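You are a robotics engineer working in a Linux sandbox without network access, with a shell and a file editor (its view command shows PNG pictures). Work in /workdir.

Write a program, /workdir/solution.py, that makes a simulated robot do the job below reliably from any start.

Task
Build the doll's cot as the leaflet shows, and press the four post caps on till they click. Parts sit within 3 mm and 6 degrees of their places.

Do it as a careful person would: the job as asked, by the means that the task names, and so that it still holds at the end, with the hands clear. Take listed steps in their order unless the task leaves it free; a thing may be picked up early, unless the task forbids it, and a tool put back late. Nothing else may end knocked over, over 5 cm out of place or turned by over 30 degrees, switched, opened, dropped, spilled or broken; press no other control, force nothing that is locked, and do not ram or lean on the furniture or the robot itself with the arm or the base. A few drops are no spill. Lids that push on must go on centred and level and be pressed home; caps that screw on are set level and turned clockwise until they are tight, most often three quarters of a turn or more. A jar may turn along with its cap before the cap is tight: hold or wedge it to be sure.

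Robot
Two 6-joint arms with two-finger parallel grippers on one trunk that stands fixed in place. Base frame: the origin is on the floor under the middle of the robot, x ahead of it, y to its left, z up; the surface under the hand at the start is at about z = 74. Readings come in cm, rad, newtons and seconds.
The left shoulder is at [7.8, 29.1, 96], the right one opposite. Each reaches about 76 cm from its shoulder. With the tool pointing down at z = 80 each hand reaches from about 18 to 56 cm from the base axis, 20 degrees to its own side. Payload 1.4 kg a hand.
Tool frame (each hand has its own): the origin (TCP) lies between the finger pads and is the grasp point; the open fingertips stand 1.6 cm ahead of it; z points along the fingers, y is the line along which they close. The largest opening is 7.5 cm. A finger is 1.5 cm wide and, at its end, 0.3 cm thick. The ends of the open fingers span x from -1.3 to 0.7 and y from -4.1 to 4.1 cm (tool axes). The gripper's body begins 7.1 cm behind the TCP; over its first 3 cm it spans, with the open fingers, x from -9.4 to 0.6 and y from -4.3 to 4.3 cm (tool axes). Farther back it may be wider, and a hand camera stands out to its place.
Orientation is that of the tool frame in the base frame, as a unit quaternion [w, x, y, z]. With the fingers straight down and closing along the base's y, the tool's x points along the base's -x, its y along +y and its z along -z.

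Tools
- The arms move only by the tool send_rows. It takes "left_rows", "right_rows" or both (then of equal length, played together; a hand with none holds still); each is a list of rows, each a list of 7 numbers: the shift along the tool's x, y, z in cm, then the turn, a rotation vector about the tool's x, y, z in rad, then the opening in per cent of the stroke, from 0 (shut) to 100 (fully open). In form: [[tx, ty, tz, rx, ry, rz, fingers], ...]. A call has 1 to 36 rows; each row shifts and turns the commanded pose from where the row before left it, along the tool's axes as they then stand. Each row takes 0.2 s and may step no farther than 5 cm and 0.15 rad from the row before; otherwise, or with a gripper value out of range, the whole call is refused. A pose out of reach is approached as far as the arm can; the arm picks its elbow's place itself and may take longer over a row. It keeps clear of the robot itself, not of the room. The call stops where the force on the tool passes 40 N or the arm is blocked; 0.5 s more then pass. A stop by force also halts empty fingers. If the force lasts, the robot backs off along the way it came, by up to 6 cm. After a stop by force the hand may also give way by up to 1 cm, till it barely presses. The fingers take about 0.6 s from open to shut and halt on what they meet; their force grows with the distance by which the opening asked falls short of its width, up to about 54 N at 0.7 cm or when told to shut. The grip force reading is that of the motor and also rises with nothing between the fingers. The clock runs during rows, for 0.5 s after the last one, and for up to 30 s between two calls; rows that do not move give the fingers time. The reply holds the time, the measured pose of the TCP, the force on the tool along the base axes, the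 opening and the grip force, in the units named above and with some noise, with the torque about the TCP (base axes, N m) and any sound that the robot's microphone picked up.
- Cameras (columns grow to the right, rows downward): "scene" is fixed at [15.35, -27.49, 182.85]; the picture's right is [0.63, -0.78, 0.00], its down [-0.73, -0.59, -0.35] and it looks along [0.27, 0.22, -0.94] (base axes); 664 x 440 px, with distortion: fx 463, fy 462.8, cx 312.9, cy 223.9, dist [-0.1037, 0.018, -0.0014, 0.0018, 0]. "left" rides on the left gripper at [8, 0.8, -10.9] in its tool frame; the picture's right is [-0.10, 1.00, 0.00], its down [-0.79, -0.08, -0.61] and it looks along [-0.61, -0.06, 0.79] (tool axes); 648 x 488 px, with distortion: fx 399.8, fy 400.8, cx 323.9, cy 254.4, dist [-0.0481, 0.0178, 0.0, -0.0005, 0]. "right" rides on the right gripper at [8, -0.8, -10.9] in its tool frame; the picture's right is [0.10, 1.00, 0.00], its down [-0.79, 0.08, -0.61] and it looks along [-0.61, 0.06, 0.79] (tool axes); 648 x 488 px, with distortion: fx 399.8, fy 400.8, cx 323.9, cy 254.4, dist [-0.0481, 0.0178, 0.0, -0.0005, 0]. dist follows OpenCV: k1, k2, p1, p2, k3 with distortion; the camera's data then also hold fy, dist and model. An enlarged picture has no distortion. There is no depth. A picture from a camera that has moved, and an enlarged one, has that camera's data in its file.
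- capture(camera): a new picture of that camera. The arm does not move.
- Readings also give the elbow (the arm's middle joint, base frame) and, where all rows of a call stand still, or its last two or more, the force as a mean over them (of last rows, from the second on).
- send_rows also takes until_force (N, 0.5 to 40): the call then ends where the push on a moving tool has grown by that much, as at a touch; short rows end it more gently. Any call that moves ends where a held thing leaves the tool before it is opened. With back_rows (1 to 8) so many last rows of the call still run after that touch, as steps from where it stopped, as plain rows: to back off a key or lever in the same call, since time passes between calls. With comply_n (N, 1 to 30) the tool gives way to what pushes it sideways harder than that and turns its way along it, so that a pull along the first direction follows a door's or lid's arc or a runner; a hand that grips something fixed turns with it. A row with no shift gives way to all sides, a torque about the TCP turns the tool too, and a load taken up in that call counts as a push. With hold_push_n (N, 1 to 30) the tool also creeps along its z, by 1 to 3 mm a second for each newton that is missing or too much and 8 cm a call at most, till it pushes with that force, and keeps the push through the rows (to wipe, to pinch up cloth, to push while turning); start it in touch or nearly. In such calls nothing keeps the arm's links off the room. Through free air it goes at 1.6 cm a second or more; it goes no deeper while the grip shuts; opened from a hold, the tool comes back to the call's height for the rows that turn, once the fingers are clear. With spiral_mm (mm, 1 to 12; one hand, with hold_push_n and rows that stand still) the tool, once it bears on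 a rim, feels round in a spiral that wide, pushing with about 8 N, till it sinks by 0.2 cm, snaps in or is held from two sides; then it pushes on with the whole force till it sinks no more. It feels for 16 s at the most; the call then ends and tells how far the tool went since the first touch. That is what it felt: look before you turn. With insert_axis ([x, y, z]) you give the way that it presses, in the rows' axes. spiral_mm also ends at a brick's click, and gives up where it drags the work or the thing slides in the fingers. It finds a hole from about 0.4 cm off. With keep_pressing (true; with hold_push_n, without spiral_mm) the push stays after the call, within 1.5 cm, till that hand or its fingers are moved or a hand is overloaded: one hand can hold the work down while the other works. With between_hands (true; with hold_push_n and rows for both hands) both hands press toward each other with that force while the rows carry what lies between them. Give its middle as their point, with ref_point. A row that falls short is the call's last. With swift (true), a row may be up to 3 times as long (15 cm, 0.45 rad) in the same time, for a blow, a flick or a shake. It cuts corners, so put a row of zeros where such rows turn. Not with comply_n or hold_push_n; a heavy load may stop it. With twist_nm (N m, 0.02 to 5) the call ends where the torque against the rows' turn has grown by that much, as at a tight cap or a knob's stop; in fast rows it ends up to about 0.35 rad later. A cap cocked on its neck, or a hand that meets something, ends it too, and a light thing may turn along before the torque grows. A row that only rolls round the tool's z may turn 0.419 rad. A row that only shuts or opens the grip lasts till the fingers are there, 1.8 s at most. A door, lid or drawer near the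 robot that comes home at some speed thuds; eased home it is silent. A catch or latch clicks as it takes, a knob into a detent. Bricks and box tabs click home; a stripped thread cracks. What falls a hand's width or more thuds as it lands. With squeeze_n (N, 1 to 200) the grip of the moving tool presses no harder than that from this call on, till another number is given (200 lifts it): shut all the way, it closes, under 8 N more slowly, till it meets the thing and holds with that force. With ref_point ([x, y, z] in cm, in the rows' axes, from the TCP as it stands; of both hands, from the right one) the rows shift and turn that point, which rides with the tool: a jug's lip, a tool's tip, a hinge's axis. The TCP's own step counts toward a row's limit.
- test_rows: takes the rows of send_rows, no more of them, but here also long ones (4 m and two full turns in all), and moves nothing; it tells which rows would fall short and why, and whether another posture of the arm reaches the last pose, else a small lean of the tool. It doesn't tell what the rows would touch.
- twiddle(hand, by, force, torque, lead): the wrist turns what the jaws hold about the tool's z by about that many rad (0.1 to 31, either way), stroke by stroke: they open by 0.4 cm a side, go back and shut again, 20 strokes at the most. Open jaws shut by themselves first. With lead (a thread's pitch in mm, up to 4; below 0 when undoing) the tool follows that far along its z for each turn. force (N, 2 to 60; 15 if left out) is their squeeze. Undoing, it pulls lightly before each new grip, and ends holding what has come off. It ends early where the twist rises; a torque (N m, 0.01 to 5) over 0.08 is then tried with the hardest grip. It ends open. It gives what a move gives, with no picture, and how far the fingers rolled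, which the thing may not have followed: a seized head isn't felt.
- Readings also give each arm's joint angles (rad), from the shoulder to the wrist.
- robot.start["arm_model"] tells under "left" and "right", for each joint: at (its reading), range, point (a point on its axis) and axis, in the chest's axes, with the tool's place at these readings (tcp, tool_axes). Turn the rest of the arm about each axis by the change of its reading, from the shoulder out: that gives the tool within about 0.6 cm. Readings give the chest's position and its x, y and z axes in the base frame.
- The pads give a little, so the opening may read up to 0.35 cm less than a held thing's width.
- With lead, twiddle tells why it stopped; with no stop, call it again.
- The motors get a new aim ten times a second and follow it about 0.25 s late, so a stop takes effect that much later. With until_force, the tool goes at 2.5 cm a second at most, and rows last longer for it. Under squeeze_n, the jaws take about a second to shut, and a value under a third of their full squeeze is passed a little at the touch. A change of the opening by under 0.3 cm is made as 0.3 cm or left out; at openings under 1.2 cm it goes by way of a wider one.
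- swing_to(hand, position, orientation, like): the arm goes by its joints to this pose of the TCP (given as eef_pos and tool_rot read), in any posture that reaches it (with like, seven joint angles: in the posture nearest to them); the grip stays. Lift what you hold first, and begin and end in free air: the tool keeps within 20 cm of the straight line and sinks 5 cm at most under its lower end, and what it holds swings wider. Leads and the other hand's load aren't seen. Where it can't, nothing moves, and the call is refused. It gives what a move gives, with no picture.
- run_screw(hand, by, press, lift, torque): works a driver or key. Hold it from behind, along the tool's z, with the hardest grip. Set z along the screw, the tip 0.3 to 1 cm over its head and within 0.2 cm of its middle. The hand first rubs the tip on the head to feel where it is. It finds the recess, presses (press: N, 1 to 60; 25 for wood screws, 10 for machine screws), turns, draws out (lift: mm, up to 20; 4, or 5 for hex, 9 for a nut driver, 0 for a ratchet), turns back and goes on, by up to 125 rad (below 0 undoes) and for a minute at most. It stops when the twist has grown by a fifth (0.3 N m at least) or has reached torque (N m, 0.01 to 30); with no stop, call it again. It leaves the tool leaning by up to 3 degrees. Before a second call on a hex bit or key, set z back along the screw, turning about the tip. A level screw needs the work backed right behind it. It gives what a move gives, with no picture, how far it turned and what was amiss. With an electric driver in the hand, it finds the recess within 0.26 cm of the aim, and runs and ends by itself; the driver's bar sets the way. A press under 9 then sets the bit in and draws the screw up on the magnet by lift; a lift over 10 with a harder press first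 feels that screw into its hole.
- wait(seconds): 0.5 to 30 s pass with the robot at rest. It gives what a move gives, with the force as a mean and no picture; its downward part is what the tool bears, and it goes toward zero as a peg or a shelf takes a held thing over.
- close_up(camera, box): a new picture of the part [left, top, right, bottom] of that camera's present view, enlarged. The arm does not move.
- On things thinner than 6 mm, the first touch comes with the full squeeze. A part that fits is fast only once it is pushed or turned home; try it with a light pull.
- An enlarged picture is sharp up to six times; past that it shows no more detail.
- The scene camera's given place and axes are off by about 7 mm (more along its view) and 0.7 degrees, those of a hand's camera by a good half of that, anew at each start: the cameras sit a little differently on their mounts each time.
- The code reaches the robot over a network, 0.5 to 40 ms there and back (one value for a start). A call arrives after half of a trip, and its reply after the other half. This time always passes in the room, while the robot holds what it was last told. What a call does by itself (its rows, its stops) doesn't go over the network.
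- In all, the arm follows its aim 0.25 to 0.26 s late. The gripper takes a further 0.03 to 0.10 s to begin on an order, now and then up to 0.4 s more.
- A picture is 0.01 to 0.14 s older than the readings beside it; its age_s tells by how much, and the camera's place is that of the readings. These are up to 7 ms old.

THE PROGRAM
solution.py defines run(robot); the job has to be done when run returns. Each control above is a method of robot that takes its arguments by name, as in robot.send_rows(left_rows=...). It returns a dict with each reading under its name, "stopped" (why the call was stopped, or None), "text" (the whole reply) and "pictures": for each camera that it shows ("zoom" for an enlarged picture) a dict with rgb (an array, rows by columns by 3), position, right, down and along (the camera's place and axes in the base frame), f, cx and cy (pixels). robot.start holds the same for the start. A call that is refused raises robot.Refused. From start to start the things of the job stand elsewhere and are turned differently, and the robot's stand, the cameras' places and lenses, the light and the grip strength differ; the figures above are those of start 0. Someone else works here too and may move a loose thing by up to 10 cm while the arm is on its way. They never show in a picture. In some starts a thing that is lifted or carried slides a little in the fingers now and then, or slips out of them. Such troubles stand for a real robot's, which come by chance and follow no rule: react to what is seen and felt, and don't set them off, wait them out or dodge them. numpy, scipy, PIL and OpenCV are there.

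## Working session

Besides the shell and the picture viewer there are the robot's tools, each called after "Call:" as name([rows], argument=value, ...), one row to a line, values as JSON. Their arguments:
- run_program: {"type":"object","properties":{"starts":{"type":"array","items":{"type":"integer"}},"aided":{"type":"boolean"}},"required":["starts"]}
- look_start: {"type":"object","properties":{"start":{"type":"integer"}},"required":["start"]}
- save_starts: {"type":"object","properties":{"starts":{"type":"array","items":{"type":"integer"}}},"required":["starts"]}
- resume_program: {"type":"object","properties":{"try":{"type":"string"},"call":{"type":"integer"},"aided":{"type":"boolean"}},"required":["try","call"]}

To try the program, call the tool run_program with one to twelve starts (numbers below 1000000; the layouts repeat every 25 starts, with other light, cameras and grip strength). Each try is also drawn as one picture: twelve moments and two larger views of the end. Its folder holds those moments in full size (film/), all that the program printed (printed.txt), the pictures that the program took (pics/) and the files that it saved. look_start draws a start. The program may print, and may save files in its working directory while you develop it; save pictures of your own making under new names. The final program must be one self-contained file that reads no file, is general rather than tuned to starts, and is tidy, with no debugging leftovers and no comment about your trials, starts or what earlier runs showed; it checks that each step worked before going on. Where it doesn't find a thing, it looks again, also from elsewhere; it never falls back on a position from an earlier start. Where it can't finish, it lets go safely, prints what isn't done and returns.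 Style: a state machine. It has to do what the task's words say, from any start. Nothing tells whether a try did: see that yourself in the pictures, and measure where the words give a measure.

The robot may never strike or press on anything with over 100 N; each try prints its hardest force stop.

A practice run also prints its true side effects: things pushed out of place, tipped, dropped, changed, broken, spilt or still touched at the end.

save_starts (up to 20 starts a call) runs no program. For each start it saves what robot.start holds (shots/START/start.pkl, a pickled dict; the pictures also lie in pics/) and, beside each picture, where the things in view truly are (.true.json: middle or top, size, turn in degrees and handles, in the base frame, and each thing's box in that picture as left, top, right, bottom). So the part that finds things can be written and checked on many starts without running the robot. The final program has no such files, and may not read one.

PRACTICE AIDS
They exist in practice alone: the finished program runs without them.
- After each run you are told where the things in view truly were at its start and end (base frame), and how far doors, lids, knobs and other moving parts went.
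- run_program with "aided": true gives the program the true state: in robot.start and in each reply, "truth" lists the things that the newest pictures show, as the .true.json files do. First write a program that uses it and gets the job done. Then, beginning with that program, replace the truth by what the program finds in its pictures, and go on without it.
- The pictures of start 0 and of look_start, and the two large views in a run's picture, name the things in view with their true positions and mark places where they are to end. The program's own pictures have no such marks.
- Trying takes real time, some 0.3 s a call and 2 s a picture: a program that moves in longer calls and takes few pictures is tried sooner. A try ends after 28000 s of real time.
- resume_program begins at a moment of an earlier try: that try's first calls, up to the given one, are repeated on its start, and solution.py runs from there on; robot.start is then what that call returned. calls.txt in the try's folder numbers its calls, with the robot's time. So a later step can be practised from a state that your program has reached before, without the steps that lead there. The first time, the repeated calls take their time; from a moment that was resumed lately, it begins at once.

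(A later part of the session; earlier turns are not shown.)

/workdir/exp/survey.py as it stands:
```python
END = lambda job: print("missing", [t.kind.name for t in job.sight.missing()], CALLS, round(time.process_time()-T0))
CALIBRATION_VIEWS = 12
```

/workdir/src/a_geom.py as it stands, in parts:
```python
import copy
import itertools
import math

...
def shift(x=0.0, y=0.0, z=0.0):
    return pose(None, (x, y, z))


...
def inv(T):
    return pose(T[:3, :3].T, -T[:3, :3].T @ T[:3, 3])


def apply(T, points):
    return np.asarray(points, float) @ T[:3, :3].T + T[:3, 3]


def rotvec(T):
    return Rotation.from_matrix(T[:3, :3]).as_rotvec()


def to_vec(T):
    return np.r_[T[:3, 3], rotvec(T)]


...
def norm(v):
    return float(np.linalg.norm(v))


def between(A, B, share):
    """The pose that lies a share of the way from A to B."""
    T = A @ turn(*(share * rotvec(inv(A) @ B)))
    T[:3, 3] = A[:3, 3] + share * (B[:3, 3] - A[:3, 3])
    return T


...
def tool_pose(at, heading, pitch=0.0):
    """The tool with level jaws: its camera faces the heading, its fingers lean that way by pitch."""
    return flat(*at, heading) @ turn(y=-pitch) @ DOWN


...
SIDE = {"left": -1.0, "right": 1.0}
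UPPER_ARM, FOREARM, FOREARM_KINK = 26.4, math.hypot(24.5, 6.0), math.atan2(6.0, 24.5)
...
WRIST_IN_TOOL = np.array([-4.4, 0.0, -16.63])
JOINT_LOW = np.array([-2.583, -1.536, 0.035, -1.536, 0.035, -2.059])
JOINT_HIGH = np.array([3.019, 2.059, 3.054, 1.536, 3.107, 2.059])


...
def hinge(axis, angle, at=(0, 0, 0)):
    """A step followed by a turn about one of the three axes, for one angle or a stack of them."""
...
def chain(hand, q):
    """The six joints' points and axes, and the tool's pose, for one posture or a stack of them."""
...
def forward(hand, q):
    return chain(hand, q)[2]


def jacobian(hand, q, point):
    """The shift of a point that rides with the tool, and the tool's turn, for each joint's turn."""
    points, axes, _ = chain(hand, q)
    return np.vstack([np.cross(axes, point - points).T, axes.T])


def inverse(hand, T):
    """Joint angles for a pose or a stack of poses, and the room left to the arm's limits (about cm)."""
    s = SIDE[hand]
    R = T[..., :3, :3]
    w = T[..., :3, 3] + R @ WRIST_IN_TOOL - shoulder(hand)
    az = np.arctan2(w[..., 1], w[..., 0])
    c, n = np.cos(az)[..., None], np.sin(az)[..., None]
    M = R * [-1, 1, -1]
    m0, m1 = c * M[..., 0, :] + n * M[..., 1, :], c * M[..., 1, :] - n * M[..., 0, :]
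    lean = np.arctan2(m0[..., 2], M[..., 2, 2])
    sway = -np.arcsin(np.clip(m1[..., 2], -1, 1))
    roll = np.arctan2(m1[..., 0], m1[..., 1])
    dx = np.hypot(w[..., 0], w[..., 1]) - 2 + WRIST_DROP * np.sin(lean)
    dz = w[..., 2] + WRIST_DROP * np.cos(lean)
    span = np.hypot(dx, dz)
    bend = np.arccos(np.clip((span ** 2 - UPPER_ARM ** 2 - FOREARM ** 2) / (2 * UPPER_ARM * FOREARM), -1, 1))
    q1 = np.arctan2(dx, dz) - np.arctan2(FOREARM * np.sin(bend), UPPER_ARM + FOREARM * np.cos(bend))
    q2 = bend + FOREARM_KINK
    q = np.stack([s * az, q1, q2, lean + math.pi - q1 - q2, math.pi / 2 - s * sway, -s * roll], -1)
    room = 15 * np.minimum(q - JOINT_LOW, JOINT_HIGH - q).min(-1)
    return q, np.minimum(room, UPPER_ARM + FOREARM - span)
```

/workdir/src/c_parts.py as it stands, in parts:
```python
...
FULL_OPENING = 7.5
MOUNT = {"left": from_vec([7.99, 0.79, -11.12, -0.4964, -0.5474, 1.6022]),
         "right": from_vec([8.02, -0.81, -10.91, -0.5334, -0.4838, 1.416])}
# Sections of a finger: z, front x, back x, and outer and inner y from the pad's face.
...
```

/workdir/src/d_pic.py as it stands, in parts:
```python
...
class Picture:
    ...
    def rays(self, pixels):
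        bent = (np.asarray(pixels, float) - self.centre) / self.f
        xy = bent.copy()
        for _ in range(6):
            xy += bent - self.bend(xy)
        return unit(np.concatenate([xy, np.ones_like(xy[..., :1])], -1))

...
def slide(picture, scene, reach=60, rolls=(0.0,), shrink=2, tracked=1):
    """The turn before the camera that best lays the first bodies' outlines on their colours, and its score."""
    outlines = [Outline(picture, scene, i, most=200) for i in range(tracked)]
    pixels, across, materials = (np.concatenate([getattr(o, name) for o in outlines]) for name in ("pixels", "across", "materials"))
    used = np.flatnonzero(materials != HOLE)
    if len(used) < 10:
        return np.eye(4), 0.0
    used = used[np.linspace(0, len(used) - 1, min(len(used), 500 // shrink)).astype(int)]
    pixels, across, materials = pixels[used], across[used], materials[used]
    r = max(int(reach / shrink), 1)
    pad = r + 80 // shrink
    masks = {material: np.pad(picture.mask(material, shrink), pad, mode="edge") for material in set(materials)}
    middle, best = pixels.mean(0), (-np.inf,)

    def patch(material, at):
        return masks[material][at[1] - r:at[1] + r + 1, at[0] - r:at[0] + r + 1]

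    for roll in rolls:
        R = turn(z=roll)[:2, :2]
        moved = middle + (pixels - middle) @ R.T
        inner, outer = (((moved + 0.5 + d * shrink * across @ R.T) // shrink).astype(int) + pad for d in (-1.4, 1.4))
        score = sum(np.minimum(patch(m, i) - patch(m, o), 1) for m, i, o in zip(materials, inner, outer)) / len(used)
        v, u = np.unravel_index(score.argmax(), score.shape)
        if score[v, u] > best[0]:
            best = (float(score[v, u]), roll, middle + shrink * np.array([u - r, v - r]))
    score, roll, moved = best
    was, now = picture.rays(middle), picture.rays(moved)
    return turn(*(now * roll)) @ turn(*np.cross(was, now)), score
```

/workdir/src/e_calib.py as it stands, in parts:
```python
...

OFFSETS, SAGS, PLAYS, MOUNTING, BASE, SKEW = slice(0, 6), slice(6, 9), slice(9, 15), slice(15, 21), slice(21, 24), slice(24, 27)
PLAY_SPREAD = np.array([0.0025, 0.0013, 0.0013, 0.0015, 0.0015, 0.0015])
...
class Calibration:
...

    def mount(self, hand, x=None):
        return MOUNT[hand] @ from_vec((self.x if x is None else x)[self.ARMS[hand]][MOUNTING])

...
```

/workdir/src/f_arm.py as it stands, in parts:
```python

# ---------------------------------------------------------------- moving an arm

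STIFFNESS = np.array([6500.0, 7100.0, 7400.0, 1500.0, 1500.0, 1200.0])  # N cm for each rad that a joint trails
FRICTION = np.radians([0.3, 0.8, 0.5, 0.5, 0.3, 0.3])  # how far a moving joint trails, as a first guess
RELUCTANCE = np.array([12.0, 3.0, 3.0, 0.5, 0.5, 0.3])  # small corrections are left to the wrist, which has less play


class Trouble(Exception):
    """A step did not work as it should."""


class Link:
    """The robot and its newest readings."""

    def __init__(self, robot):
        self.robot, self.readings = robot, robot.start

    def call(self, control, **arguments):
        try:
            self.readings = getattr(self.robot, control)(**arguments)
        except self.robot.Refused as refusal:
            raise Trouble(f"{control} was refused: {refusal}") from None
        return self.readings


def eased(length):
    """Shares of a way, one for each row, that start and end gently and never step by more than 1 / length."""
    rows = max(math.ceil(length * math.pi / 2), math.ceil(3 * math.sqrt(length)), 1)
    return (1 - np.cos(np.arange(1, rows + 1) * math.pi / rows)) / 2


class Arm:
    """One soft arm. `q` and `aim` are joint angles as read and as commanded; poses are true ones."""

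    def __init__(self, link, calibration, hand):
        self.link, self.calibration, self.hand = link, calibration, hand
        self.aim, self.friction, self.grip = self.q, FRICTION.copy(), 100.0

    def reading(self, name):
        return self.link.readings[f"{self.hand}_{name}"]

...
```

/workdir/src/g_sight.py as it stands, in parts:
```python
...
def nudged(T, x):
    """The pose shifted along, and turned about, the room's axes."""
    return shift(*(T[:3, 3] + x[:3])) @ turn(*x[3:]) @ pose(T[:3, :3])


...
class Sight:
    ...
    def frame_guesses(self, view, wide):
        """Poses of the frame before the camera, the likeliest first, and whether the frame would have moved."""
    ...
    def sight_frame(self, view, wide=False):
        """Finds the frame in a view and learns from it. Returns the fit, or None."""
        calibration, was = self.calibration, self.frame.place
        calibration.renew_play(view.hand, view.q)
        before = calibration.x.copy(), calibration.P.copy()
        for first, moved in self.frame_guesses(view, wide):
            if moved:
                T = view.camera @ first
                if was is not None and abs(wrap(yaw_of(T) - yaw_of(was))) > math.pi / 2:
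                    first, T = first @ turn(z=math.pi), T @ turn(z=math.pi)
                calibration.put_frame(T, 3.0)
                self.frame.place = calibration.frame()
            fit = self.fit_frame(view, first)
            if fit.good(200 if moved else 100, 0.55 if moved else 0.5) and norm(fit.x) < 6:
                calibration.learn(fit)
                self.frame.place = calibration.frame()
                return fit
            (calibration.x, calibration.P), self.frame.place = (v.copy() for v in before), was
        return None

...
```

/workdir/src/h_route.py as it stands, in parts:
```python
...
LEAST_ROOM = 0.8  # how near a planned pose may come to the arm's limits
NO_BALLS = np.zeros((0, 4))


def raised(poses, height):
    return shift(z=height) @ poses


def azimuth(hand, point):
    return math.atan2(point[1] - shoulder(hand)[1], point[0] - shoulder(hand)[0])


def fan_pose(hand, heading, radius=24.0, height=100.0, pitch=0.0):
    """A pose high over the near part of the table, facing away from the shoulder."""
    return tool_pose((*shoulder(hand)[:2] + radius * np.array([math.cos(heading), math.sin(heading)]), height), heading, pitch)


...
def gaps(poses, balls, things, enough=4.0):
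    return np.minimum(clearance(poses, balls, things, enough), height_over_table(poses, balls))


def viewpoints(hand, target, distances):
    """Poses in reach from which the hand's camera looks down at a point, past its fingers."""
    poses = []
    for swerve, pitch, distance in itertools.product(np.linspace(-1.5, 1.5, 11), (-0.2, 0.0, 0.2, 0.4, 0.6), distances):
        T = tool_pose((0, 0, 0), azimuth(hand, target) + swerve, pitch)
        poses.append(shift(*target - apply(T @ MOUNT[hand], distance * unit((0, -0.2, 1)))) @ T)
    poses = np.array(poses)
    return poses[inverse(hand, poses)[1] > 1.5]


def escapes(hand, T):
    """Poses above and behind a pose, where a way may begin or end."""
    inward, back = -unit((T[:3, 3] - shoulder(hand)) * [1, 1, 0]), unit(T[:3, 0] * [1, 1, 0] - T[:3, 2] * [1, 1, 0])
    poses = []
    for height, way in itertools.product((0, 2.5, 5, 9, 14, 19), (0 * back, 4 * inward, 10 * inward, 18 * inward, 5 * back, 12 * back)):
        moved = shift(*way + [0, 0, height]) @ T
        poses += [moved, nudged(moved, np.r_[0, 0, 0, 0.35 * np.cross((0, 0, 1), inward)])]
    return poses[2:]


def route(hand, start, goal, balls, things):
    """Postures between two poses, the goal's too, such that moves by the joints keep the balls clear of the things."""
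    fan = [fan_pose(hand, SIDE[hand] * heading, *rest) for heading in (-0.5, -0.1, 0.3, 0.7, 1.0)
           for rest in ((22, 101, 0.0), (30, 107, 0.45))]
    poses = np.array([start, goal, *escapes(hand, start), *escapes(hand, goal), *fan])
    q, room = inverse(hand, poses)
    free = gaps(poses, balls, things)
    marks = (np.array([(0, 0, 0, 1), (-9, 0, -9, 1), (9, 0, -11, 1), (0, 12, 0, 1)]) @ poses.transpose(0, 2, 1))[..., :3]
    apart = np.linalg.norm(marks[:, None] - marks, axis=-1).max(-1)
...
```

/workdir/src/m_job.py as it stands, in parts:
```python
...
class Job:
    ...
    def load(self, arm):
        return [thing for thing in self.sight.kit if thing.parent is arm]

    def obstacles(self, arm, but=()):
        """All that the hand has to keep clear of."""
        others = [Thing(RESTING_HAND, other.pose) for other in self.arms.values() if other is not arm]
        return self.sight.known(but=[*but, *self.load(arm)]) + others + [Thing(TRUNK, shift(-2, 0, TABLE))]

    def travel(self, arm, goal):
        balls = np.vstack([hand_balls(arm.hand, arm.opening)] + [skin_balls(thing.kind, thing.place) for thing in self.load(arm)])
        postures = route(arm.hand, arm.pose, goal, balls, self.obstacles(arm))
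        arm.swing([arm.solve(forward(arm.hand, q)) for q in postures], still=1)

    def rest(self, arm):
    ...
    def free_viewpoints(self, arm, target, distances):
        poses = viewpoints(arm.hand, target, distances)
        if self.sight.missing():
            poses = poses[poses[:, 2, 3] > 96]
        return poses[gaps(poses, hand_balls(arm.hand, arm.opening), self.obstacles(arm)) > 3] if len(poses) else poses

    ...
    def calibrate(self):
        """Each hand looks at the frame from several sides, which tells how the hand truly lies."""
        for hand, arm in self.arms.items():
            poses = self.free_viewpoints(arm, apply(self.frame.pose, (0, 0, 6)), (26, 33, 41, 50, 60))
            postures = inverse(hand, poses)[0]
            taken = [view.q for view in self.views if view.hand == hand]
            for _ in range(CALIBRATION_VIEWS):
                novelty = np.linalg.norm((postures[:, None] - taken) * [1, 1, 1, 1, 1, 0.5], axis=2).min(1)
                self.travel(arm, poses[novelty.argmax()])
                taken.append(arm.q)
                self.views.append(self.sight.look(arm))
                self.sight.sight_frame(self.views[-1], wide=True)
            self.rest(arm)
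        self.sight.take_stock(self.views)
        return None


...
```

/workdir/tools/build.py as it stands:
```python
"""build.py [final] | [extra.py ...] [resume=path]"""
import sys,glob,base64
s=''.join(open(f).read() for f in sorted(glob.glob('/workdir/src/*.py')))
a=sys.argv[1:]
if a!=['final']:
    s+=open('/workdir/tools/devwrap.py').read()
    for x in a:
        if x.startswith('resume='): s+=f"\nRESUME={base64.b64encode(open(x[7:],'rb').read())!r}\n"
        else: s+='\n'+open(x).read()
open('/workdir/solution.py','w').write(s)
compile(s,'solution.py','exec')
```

```bash
cd /workdir; python3 - <<'E'
s=open('src/a_geom.py').read()
s=s.replace('''JOINT_LOW = np.array([-2.583, -1.536, 0.035, -1.536, 0.035, -2.059])
JOINT_HIGH = np.array([3.019, 2.059, 3.054, 1.536, 3.107, 2.059])
''','''JOINT_LOW = np.array([-1.5, -1.2, 0.25, -1.53, 0.45, -2.05])
JOINT_HIGH = np.array([2.0, 2.05, 2.75, 1.53, 2.69, 2.05])
''')
s=s.replace('''"""Joint angles for a pose or a stack of poses, and the room left to the arm's limits (about cm)."""''','''"""Joint angles for a pose or a stack of poses; where it is out of reach, the arm is stretched."""''')
i=s.index("    q = np.stack([s * az, q1")
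s=s[:i]+'''    return np.stack([s * az, q1, q2, lean + math.pi - q1 - q2, math.pi / 2 - s * sway, -s * roll], -1)


def room(q):
    """How far a posture is from the arm's limits, in about cm."""
    span = np.sqrt(UPPER_ARM ** 2 + FOREARM ** 2 + 2 * UPPER_ARM * FOREARM * np.cos(q[..., 2] - FOREARM_KINK))
    return np.minimum(15 * np.minimum(q - JOINT_LOW, JOINT_HIGH - q).min(-1), UPPER_ARM + FOREARM - span)
'''
s=s.replace('''def between(A, B, share):''','''def moved(poses, by):
    """A pose or a stack of poses, shifted along the room's axes."""
    poses = np.array(poses)
    poses[..., :3, 3] += by
    return poses


def raised(poses, height):
    return moved(poses, (0, 0, height))


def between(A, B, share):''')
open('src/a_geom.py','w').write(s)

s=open('src/c_parts.py').read()
s=s.replace("[7.99, 0.79, -11.12, -0.4964, -0.5474, 1.6022]","[8.0, 0.8, -10.9, -0.498, -0.548, 1.604]").replace("[8.02, -0.81, -10.91, -0.5334, -0.4838, 1.416]","[8.0, -0.8, -10.9, -0.532, -0.484, 1.415]")
open('src/c_parts.py','w').write(s)

s=open('src/e_calib.py').read()
i,j=s.index("OFFSETS, SAGS"),s.index("    def mount(self, hand")
s=s[:i]+'''OFFSETS, SAGS, PLAYS, MOUNTING = slice(0, 6), slice(6, 9), slice(9, 15), slice(15, 21)
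BASE, SKEW, STRETCH = slice(21, 24), slice(24, 27), 27
PLAY_SPREAD = np.array([0.0025, 0.0013, 0.0013, 0.0015, 0.0015, 0.0015])
ARM_SPREAD = np.r_[0.012, 0.01, 0.012, 0.06, 0.04, 0.05, [0.005] * 3, PLAY_SPREAD, 0.25, 0.25, 0.45, [0.005] * 3,
                   1.3, 0.5, 0.4, [0.25] * 3, 0.2]


class Calibration:
    """A Kalman filter for how the hands and their cameras truly lie, and for where the frame stands.

    Each arm has joint offsets, sag under its weight, play that lasts till a joint moves, its camera's seat,
    a shift of its base, a shift that turns with the shoulder, and a change of the tool's length.
    """

    ARMS, FRAME = {"left": slice(0, 28), "right": slice(28, 56)}, slice(56, 59)

    def __init__(self):
        self.x, self.P = np.zeros(59), np.diag(np.r_[ARM_SPREAD, ARM_SPREAD, 1, 1, 1] ** 2)
        self.posture = {hand: np.zeros(6) for hand in SIDE}
        for hand in SIDE:
            own = self.x[self.ARMS[hand]]
            own[SAGS], own[SKEW], own[STRETCH] = 0.007, (-0.35, 0.2 * SIDE[hand], 0), -0.25

    @staticmethod
    def joint_errors(own, q):
        slopes = np.cumsum(q[..., 1:4], -1) - [0, FOREARM_KINK, 0]
        levers = np.cumsum((np.sin(slopes) * [UPPER_ARM, FOREARM, 15.0])[..., ::-1], -1)[..., ::-1] / 30
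        errors = np.zeros_like(q) + own[OFFSETS] + own[PLAYS]
        errors[..., 1:4] += own[SAGS] * levers
        return errors

    @staticmethod
    def shifts(own, hand, q, T):
        return own[BASE] + hinge(2, SIDE[hand] * q[..., 0])[..., :3, :3] @ own[SKEW] + own[STRETCH] * T[..., :3, 2]

    def tool(self, hand, q, x=None):
        """The tool's true pose for readings, or for a stack of them."""
        own = (self.x if x is None else x)[self.ARMS[hand]]
        T = forward(hand, q + self.joint_errors(own, q))
        return moved(T, self.shifts(own, hand, q, T))

    def solve(self, hand, T):
        """The readings at which the tool truly has a pose, or each of a stack of poses."""
        own = self.x[self.ARMS[hand]]
        q = inverse(hand, moved(T, -self.shifts(own, hand, inverse(hand, T), T)))
        return q - self.joint_errors(own, q - own[OFFSETS])

'''+s[j:]
open('src/e_calib.py','w').write(s)

open('src/f_arm.py','w').write('''

# ---------------------------------------------------------------- moving an arm

STIFFNESS = np.array([6500.0, 7100.0, 7400.0, 1500.0, 1500.0, 1200.0])  # N cm for each rad that a joint trails
FRICTION = np.radians([0.25, 0.6, 0.5, 0.35, 0.4, 0.4])  # how far a moving joint trails, as a first guess
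RELUCTANCE = np.array([12.0, 3.0, 3.0, 0.5, 0.5, 0.3])  # small corrections are left to the wrist, which has less play
NO_FORCE = np.zeros(3), np.zeros(3)


class Trouble(Exception):
    """A step did not work as it should."""


class Link:
    """The robot and its newest readings."""

    def __init__(self, robot):
        self.robot, self.readings = robot, robot.start

    def call(self, control, **arguments):
        try:
            self.readings = getattr(self.robot, control)(**arguments)
        except self.robot.Refused as refusal:
            raise Trouble(f"{control} was refused: {refusal}") from None
        return self.readings


def eased(length):
    """Shares of a way, one for each row, that start and end gently and never step by more than 1 / length."""
    rows = max(math.ceil(length * math.pi / 2), math.ceil(3 * math.sqrt(length)), 1)
    return (1 - np.cos(np.arange(1, rows + 1) * math.pi / rows)) / 2


class Arm:
    """One soft arm. `q` and `aim` are joint angles as read and as commanded; poses are true ones.

    `effort` is a force, and the point of the tool where it acts, that the arm keeps up while it moves.
    """

    def __init__(self, link, calibration, hand):
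        self.link, self.calibration, self.hand = link, calibration, hand
        self.aim, self.friction, self.grip, self.effort = self.q, FRICTION.copy(), 100.0, NO_FORCE

    def reading(self, name):
        return self.link.readings[f"{self.hand}_{name}"]

    @property
    def q(self):
        w, x, y, z = self.reading("tool_rot")
        return inverse(self.hand, pose(Rotation.from_quat([x, y, z, w]).as_matrix(), self.reading("eef_pos")))

    @property
    def pose(self):
        return self.pose_at(self.q)

    @property
    def opening(self):
        return self.reading("opening")

    def pose_at(self, q):
        return self.calibration.tool(self.hand, q)

    def solve(self, T):
        return self.calibration.solve(self.hand, T)

    def strain(self, q, force, point):
        """How far the aim has to lie beyond the joints for a point of the tool to exert a force."""
        return jacobian(self.hand, q, apply(forward(self.hand, q), point))[:3].T @ force / STIFFNESS

    @property
    def lead(self):
        return self.aim - self.q - self.strain(self.q, *self.effort)

    def send(self, aims, still=0, **options):
        """Commands these joint angles in turn, then stands still for some rows. Returns the robot's words."""
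        rows, last = [], forward(self.hand, self.aim)
        for T in forward(self.hand, np.clip(np.reshape(aims, (-1, 6)), JOINT_LOW, JOINT_HIGH)):
            step = to_vec(inv(last) @ T)
            count = max(1, math.ceil(max(norm(step[:3]) / 4.5, norm(step[3:]) / 0.14)))
            stops = [between(last, T, i / count) for i in range(count + 1)]
            rows += [[*map(float, to_vec(inv(a) @ b)), self.grip] for a, b in zip(stops, stops[1:])]
            last = T
        rows += [[0.0] * 6 + [self.grip]] * still
        words = ""
        for first in range(0, len(rows), 36):
            reply = self.link.call("send_rows", **{f"{self.hand}_rows": rows[first:first + 36]}, **options)
            words += reply["text"]
            if reply["stopped"] or "out of reach" in reply["text"]:
                self.find_aim()
                raise Trouble(f"the {self.hand} arm {reply['stopped'] or 'fell short'}")
        self.aim = inverse(self.hand, last)
        return words

    def find_aim(self):
        """After a stop the commanded pose is unknown: commands the pose where the tool is."""
        self.aim = self.q
        self.link.call("swing_to", hand=self.hand, position=self.reading("eef_pos"), orientation=self.reading("tool_rot"),
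                       like=self.reading("joint angles"))

    def follow(self, path, still=0, free=True):
        """Runs through these joint angles; each joint is led by as much as its friction makes it trail."""
        aims, lead, last, run = [], np.clip(self.lead, -self.friction, self.friction), self.q, np.zeros(6)
        for q in path:
            run = np.where((q - last) * run >= 0, run, 0) + q - last
            lead = np.where(abs(run) > 0.001, np.sign(run) * self.friction, lead)
            aims.append(q + lead + self.strain(q, *self.effort))
            last = q
        words = self.send(aims, still)
        if free and self.effort is NO_FORCE:
            trailed = np.clip(self.lead * np.sign(run), 0, 0.02)
            self.friction += 0.35 * (trailed - self.friction) * (abs(run) > 0.008)
        return words

    def swing(self, postures, speed=3.0):
        """Goes by the joints through these postures, at most `speed` cm a row."""
        path, last = [], self.q
        for q in postures:
            step = to_vec(inv(forward(self.hand, last)) @ forward(self.hand, q))
            length = max(norm(step[:3]), 28 * norm(step[3:]), 28 * abs(q - last).max()) / speed
            path += [last + share * (q - last) for share in eased(length)]
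            last = q
        return self.follow(path, still=1)

    def glide(self, goal, speed=1.5, still=1, free=True):
        """Takes the tool along a straight line."""
        start = self.pose
        step = to_vec(inv(start) @ goal)
        shares = eased(max(norm(step[:3]), 20 * norm(step[3:])) / speed)
        return self.follow(self.solve(np.array([between(start, goal, share) for share in shares])), still, free)

    def miss(self, goal, point, lever):
        """How far a point of the tool is from its place at the goal, and the turn that is left times a lever."""
        now = self.pose
        return np.r_[apply(goal, point) - apply(now, point), lever * rotvec(goal @ inv(now))]

    def settle(self, goal, point=(0, 0, 0), lever=6.0, within=0.1, tries=5):
        """Creeps up on a pose that is close by."""
        for _ in range(tries):
            miss = self.miss(goal, point, lever)
            if norm(miss) < within:
                break
            J = jacobian(self.hand, self.q, apply(self.pose, point)) * np.repeat([1, lever], 3)[:, None]
            step = np.linalg.solve(J.T @ J + np.diag(RELUCTANCE ** 2), J.T @ miss)
            way = np.sign(step) * (abs(step) * np.linalg.norm(J, axis=0) > 0.3 * within)
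            slack = np.maximum(self.friction * abs(way) - self.lead * way, 0)
            self.send([self.aim + step + 0.75 * way * slack], still=1)

    def press(self, force, point, rows=3):
        """Adds a force, exerted at a point of the tool, to what the arm does now."""
        extra = self.strain(self.q, force, point)
        return self.send([self.aim + extra * (i + 1) / rows for i in range(rows)], still=2)

    def relax(self):
        """Takes the push off what the tool touches, so that it stays put when it comes free."""
        self.effort = NO_FORCE
        self.send([(self.aim + self.q) / 2, self.q], still=1)

    def set_opening(self, opening, rows=4):
        self.grip = float(np.clip(100 * opening / FULL_OPENING, 0, 100))
        return self.send([], still=rows)
''')

s=open('src/h_route.py').read()
s=s.replace('''NO_BALLS = np.zeros((0, 4))


def raised(poses, height):
    return shift(z=height) @ poses
''','')
s=s.replace("def viewpoints(hand, target, distances):","def viewpoints(arm, target, distances):").replace("azimuth(hand, target) + swerve","azimuth(arm.hand, target) + swerve").replace("apply(T @ MOUNT[hand], distance","apply(T @ MOUNT[arm.hand], distance").replace("inverse(hand, poses)[1] > 1.5","room(arm.solve(poses)) > 1.5")
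s=s.replace('''        moved = shift(*way + [0, 0, height]) @ T
        poses += [moved, nudged(moved,''','''        away = moved(T, way + [0, 0, height])
        poses += [away, nudged(away,''')
i=s.index("def route(")
s=s[:i]+'''def route(arm, goal, balls, things):
    """Postures on the way to a pose, the goal's too, such that moves by the joints keep the balls clear of the things."""
    hand = arm.hand
    fan = [fan_pose(hand, SIDE[hand] * heading, *rest) for heading in (-0.5, -0.1, 0.3, 0.7, 1.0)
           for rest in ((22, 101, 0.0), (30, 107, 0.45))]
    poses = np.array([arm.pose, goal, *escapes(hand, arm.pose), *escapes(hand, goal), *fan])
    q, free = arm.solve(poses), gaps(poses, balls, things)
    marks = (np.array([(0, 0, 0, 1), (-9, 0, -9, 1), (9, 0, -11, 1), (0, 12, 0, 1)]) @ poses.transpose(0, 2, 1))[..., :3]
    apart = np.linalg.norm(marks[:, None] - marks, axis=-1).max(-1)

    @functools.cache
    def passable(a, b, margin):
        """The margin is waived near the ends, as far as they are close to something themselves."""
        stops = arm.pose_at(np.linspace(q[a], q[b], 2 + int(apart[a, b] / min(margin, 1.5))))
        funnels = [free[end] - 0.2 + 0.15 * np.linalg.norm(stops[:, :3, 3] - poses[end, :3, 3], axis=1) for end in (0, 1)]
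        return (gaps(stops, balls, things, margin) >= np.minimum(np.minimum(*funnels), margin)).all()

    for margin in (2.5, 1.3, 0.6):
        usable = (room(q) > LEAST_ROOM) & (free >= np.minimum(margin, free[:2].min() - 0.1))
        usable[:2] = True
        cost = (apart + 4.0) * np.outer(usable, usable)
        for _ in range(250):
            before, path = csgraph.dijkstra(cost, indices=0, return_predecessors=True)[1], [1]
            if before[1] < 0:
                break
            while path[0]:
                path.insert(0, before[path[0]])
            blocked = next((leg for leg in zip(path, path[1:]) if not passable(*leg, margin)), None)
            if blocked is None:
                return q[path[1:]]
            cost[blocked] = 0
    raise Trouble(f"the {hand} arm finds no free way")
'''
open('src/h_route.py','w').write(s)
s=open('src/a_geom.py').read().replace("import copy\n","import copy\nimport functools\n"); open('src/a_geom.py','w').write(s)

s=open('src/m_job.py').read()
s=s.replace('''        postures = route(arm.hand, arm.pose, goal, balls, self.obstacles(arm))
        arm.swing([arm.solve(forward(arm.hand, q)) for q in postures], still=1)
''','''        arm.swing(route(arm, goal, balls, self.obstacles(arm)))
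''').replace("viewpoints(arm.hand, target","viewpoints(arm, target").replace("inverse(hand, poses)[0]","arm.solve(poses)")
open('src/m_job.py','w').write(s)
s=open('src/g_sight.py').read()
s=s.replace("for first, moved in self.frame_guesses(view, wide):\n            if moved:","for first, anew in self.frame_guesses(view, wide):\n            if anew:").replace("200 if moved else 100, 0.55 if moved else 0.5","200 if anew else 100, 0.55 if anew else 0.5")
open('src/g_sight.py','w').write(s)
s=open('src/d_pic.py').read()
s=s.replace("moved = middle + (pixels","turned = middle + (pixels").replace("(((moved + 0.5","(((turned + 0.5").replace("score, roll, moved = best","score, roll, reached = best").replace("picture.rays(moved)","picture.rays(reached)")
open('src/d_pic.py','w').write(s)
E
grep -n "moved" src/*.py | grep -v "moved(" ; cat > /tmp/t3.py <<'E'
import sys,time; sys.path.insert(0,'tools')
from dbg import *
ns=load(); globals().update(ns)
c=Calibration(); rng=np.random.default_rng(0); c.x[:56]+=rng.normal(size=56)*np.r_[ARM_SPREAD,ARM_SPREAD]
T=np.array([tool_pose((40,-10,80),h,p) for h in(-.5,0,1.5) for p in (0,.5)])
q=c.solve('right',T); print(room(q)); print([to_vec(inv(a)@b).round(4) for a,b in zip(T,c.tool('right',q))]); print(c.solve('right',T[0]),c.tool('right',q[0]).shape)
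pts,axes,Tt=chain('right',q[1]); print(np.cross(axes[1:4], apply(Tt, (-4.4, 0, -9)) - pts[1:4])[:, 2] / 30); own=np.zeros(28); own[SAGS]=1; print(c.joint_errors(own,q[1]))
E
python3 /tmp/t3.py
```

```text
src/g_sight.py:104:        """Poses of the frame before the camera, the likeliest first, and whether the frame would have moved."""
[10.215  9.974  9.65   9.726 10.083 10.433]
[array([ 0.003, -0.011,  0.005,  0.   ,  0.   , -0.   ]), array([ 0.004, -0.016,  0.006,  0.   ,  0.   , -0.   ]), array([ 0.008, -0.009,  0.005,  0.   ,  0.   ,  0.   ]), array([ 0.011, -0.013,  0.002,  0.   ,  0.   , -0.   ]), array([ 0.013,  0.006,  0.005, -0.   ,  0.   ,  0.   ]), array([ 0.013,  0.009,  0.001, -0.   ,  0.   ,  0.   ])]
[0.452 0.658 1.64  0.849 1.575 0.917] (4, 4)
[-1.19  -0.79  -0.104]
[0.    1.196 0.795 0.11  0.    0.   ]
```

```bash
cd /workdir; sed -i '/CALIBRATION_VIEWS/d' exp/survey.py; python3 tools/build.py exp/survey.py
```

```text
(no output)
```

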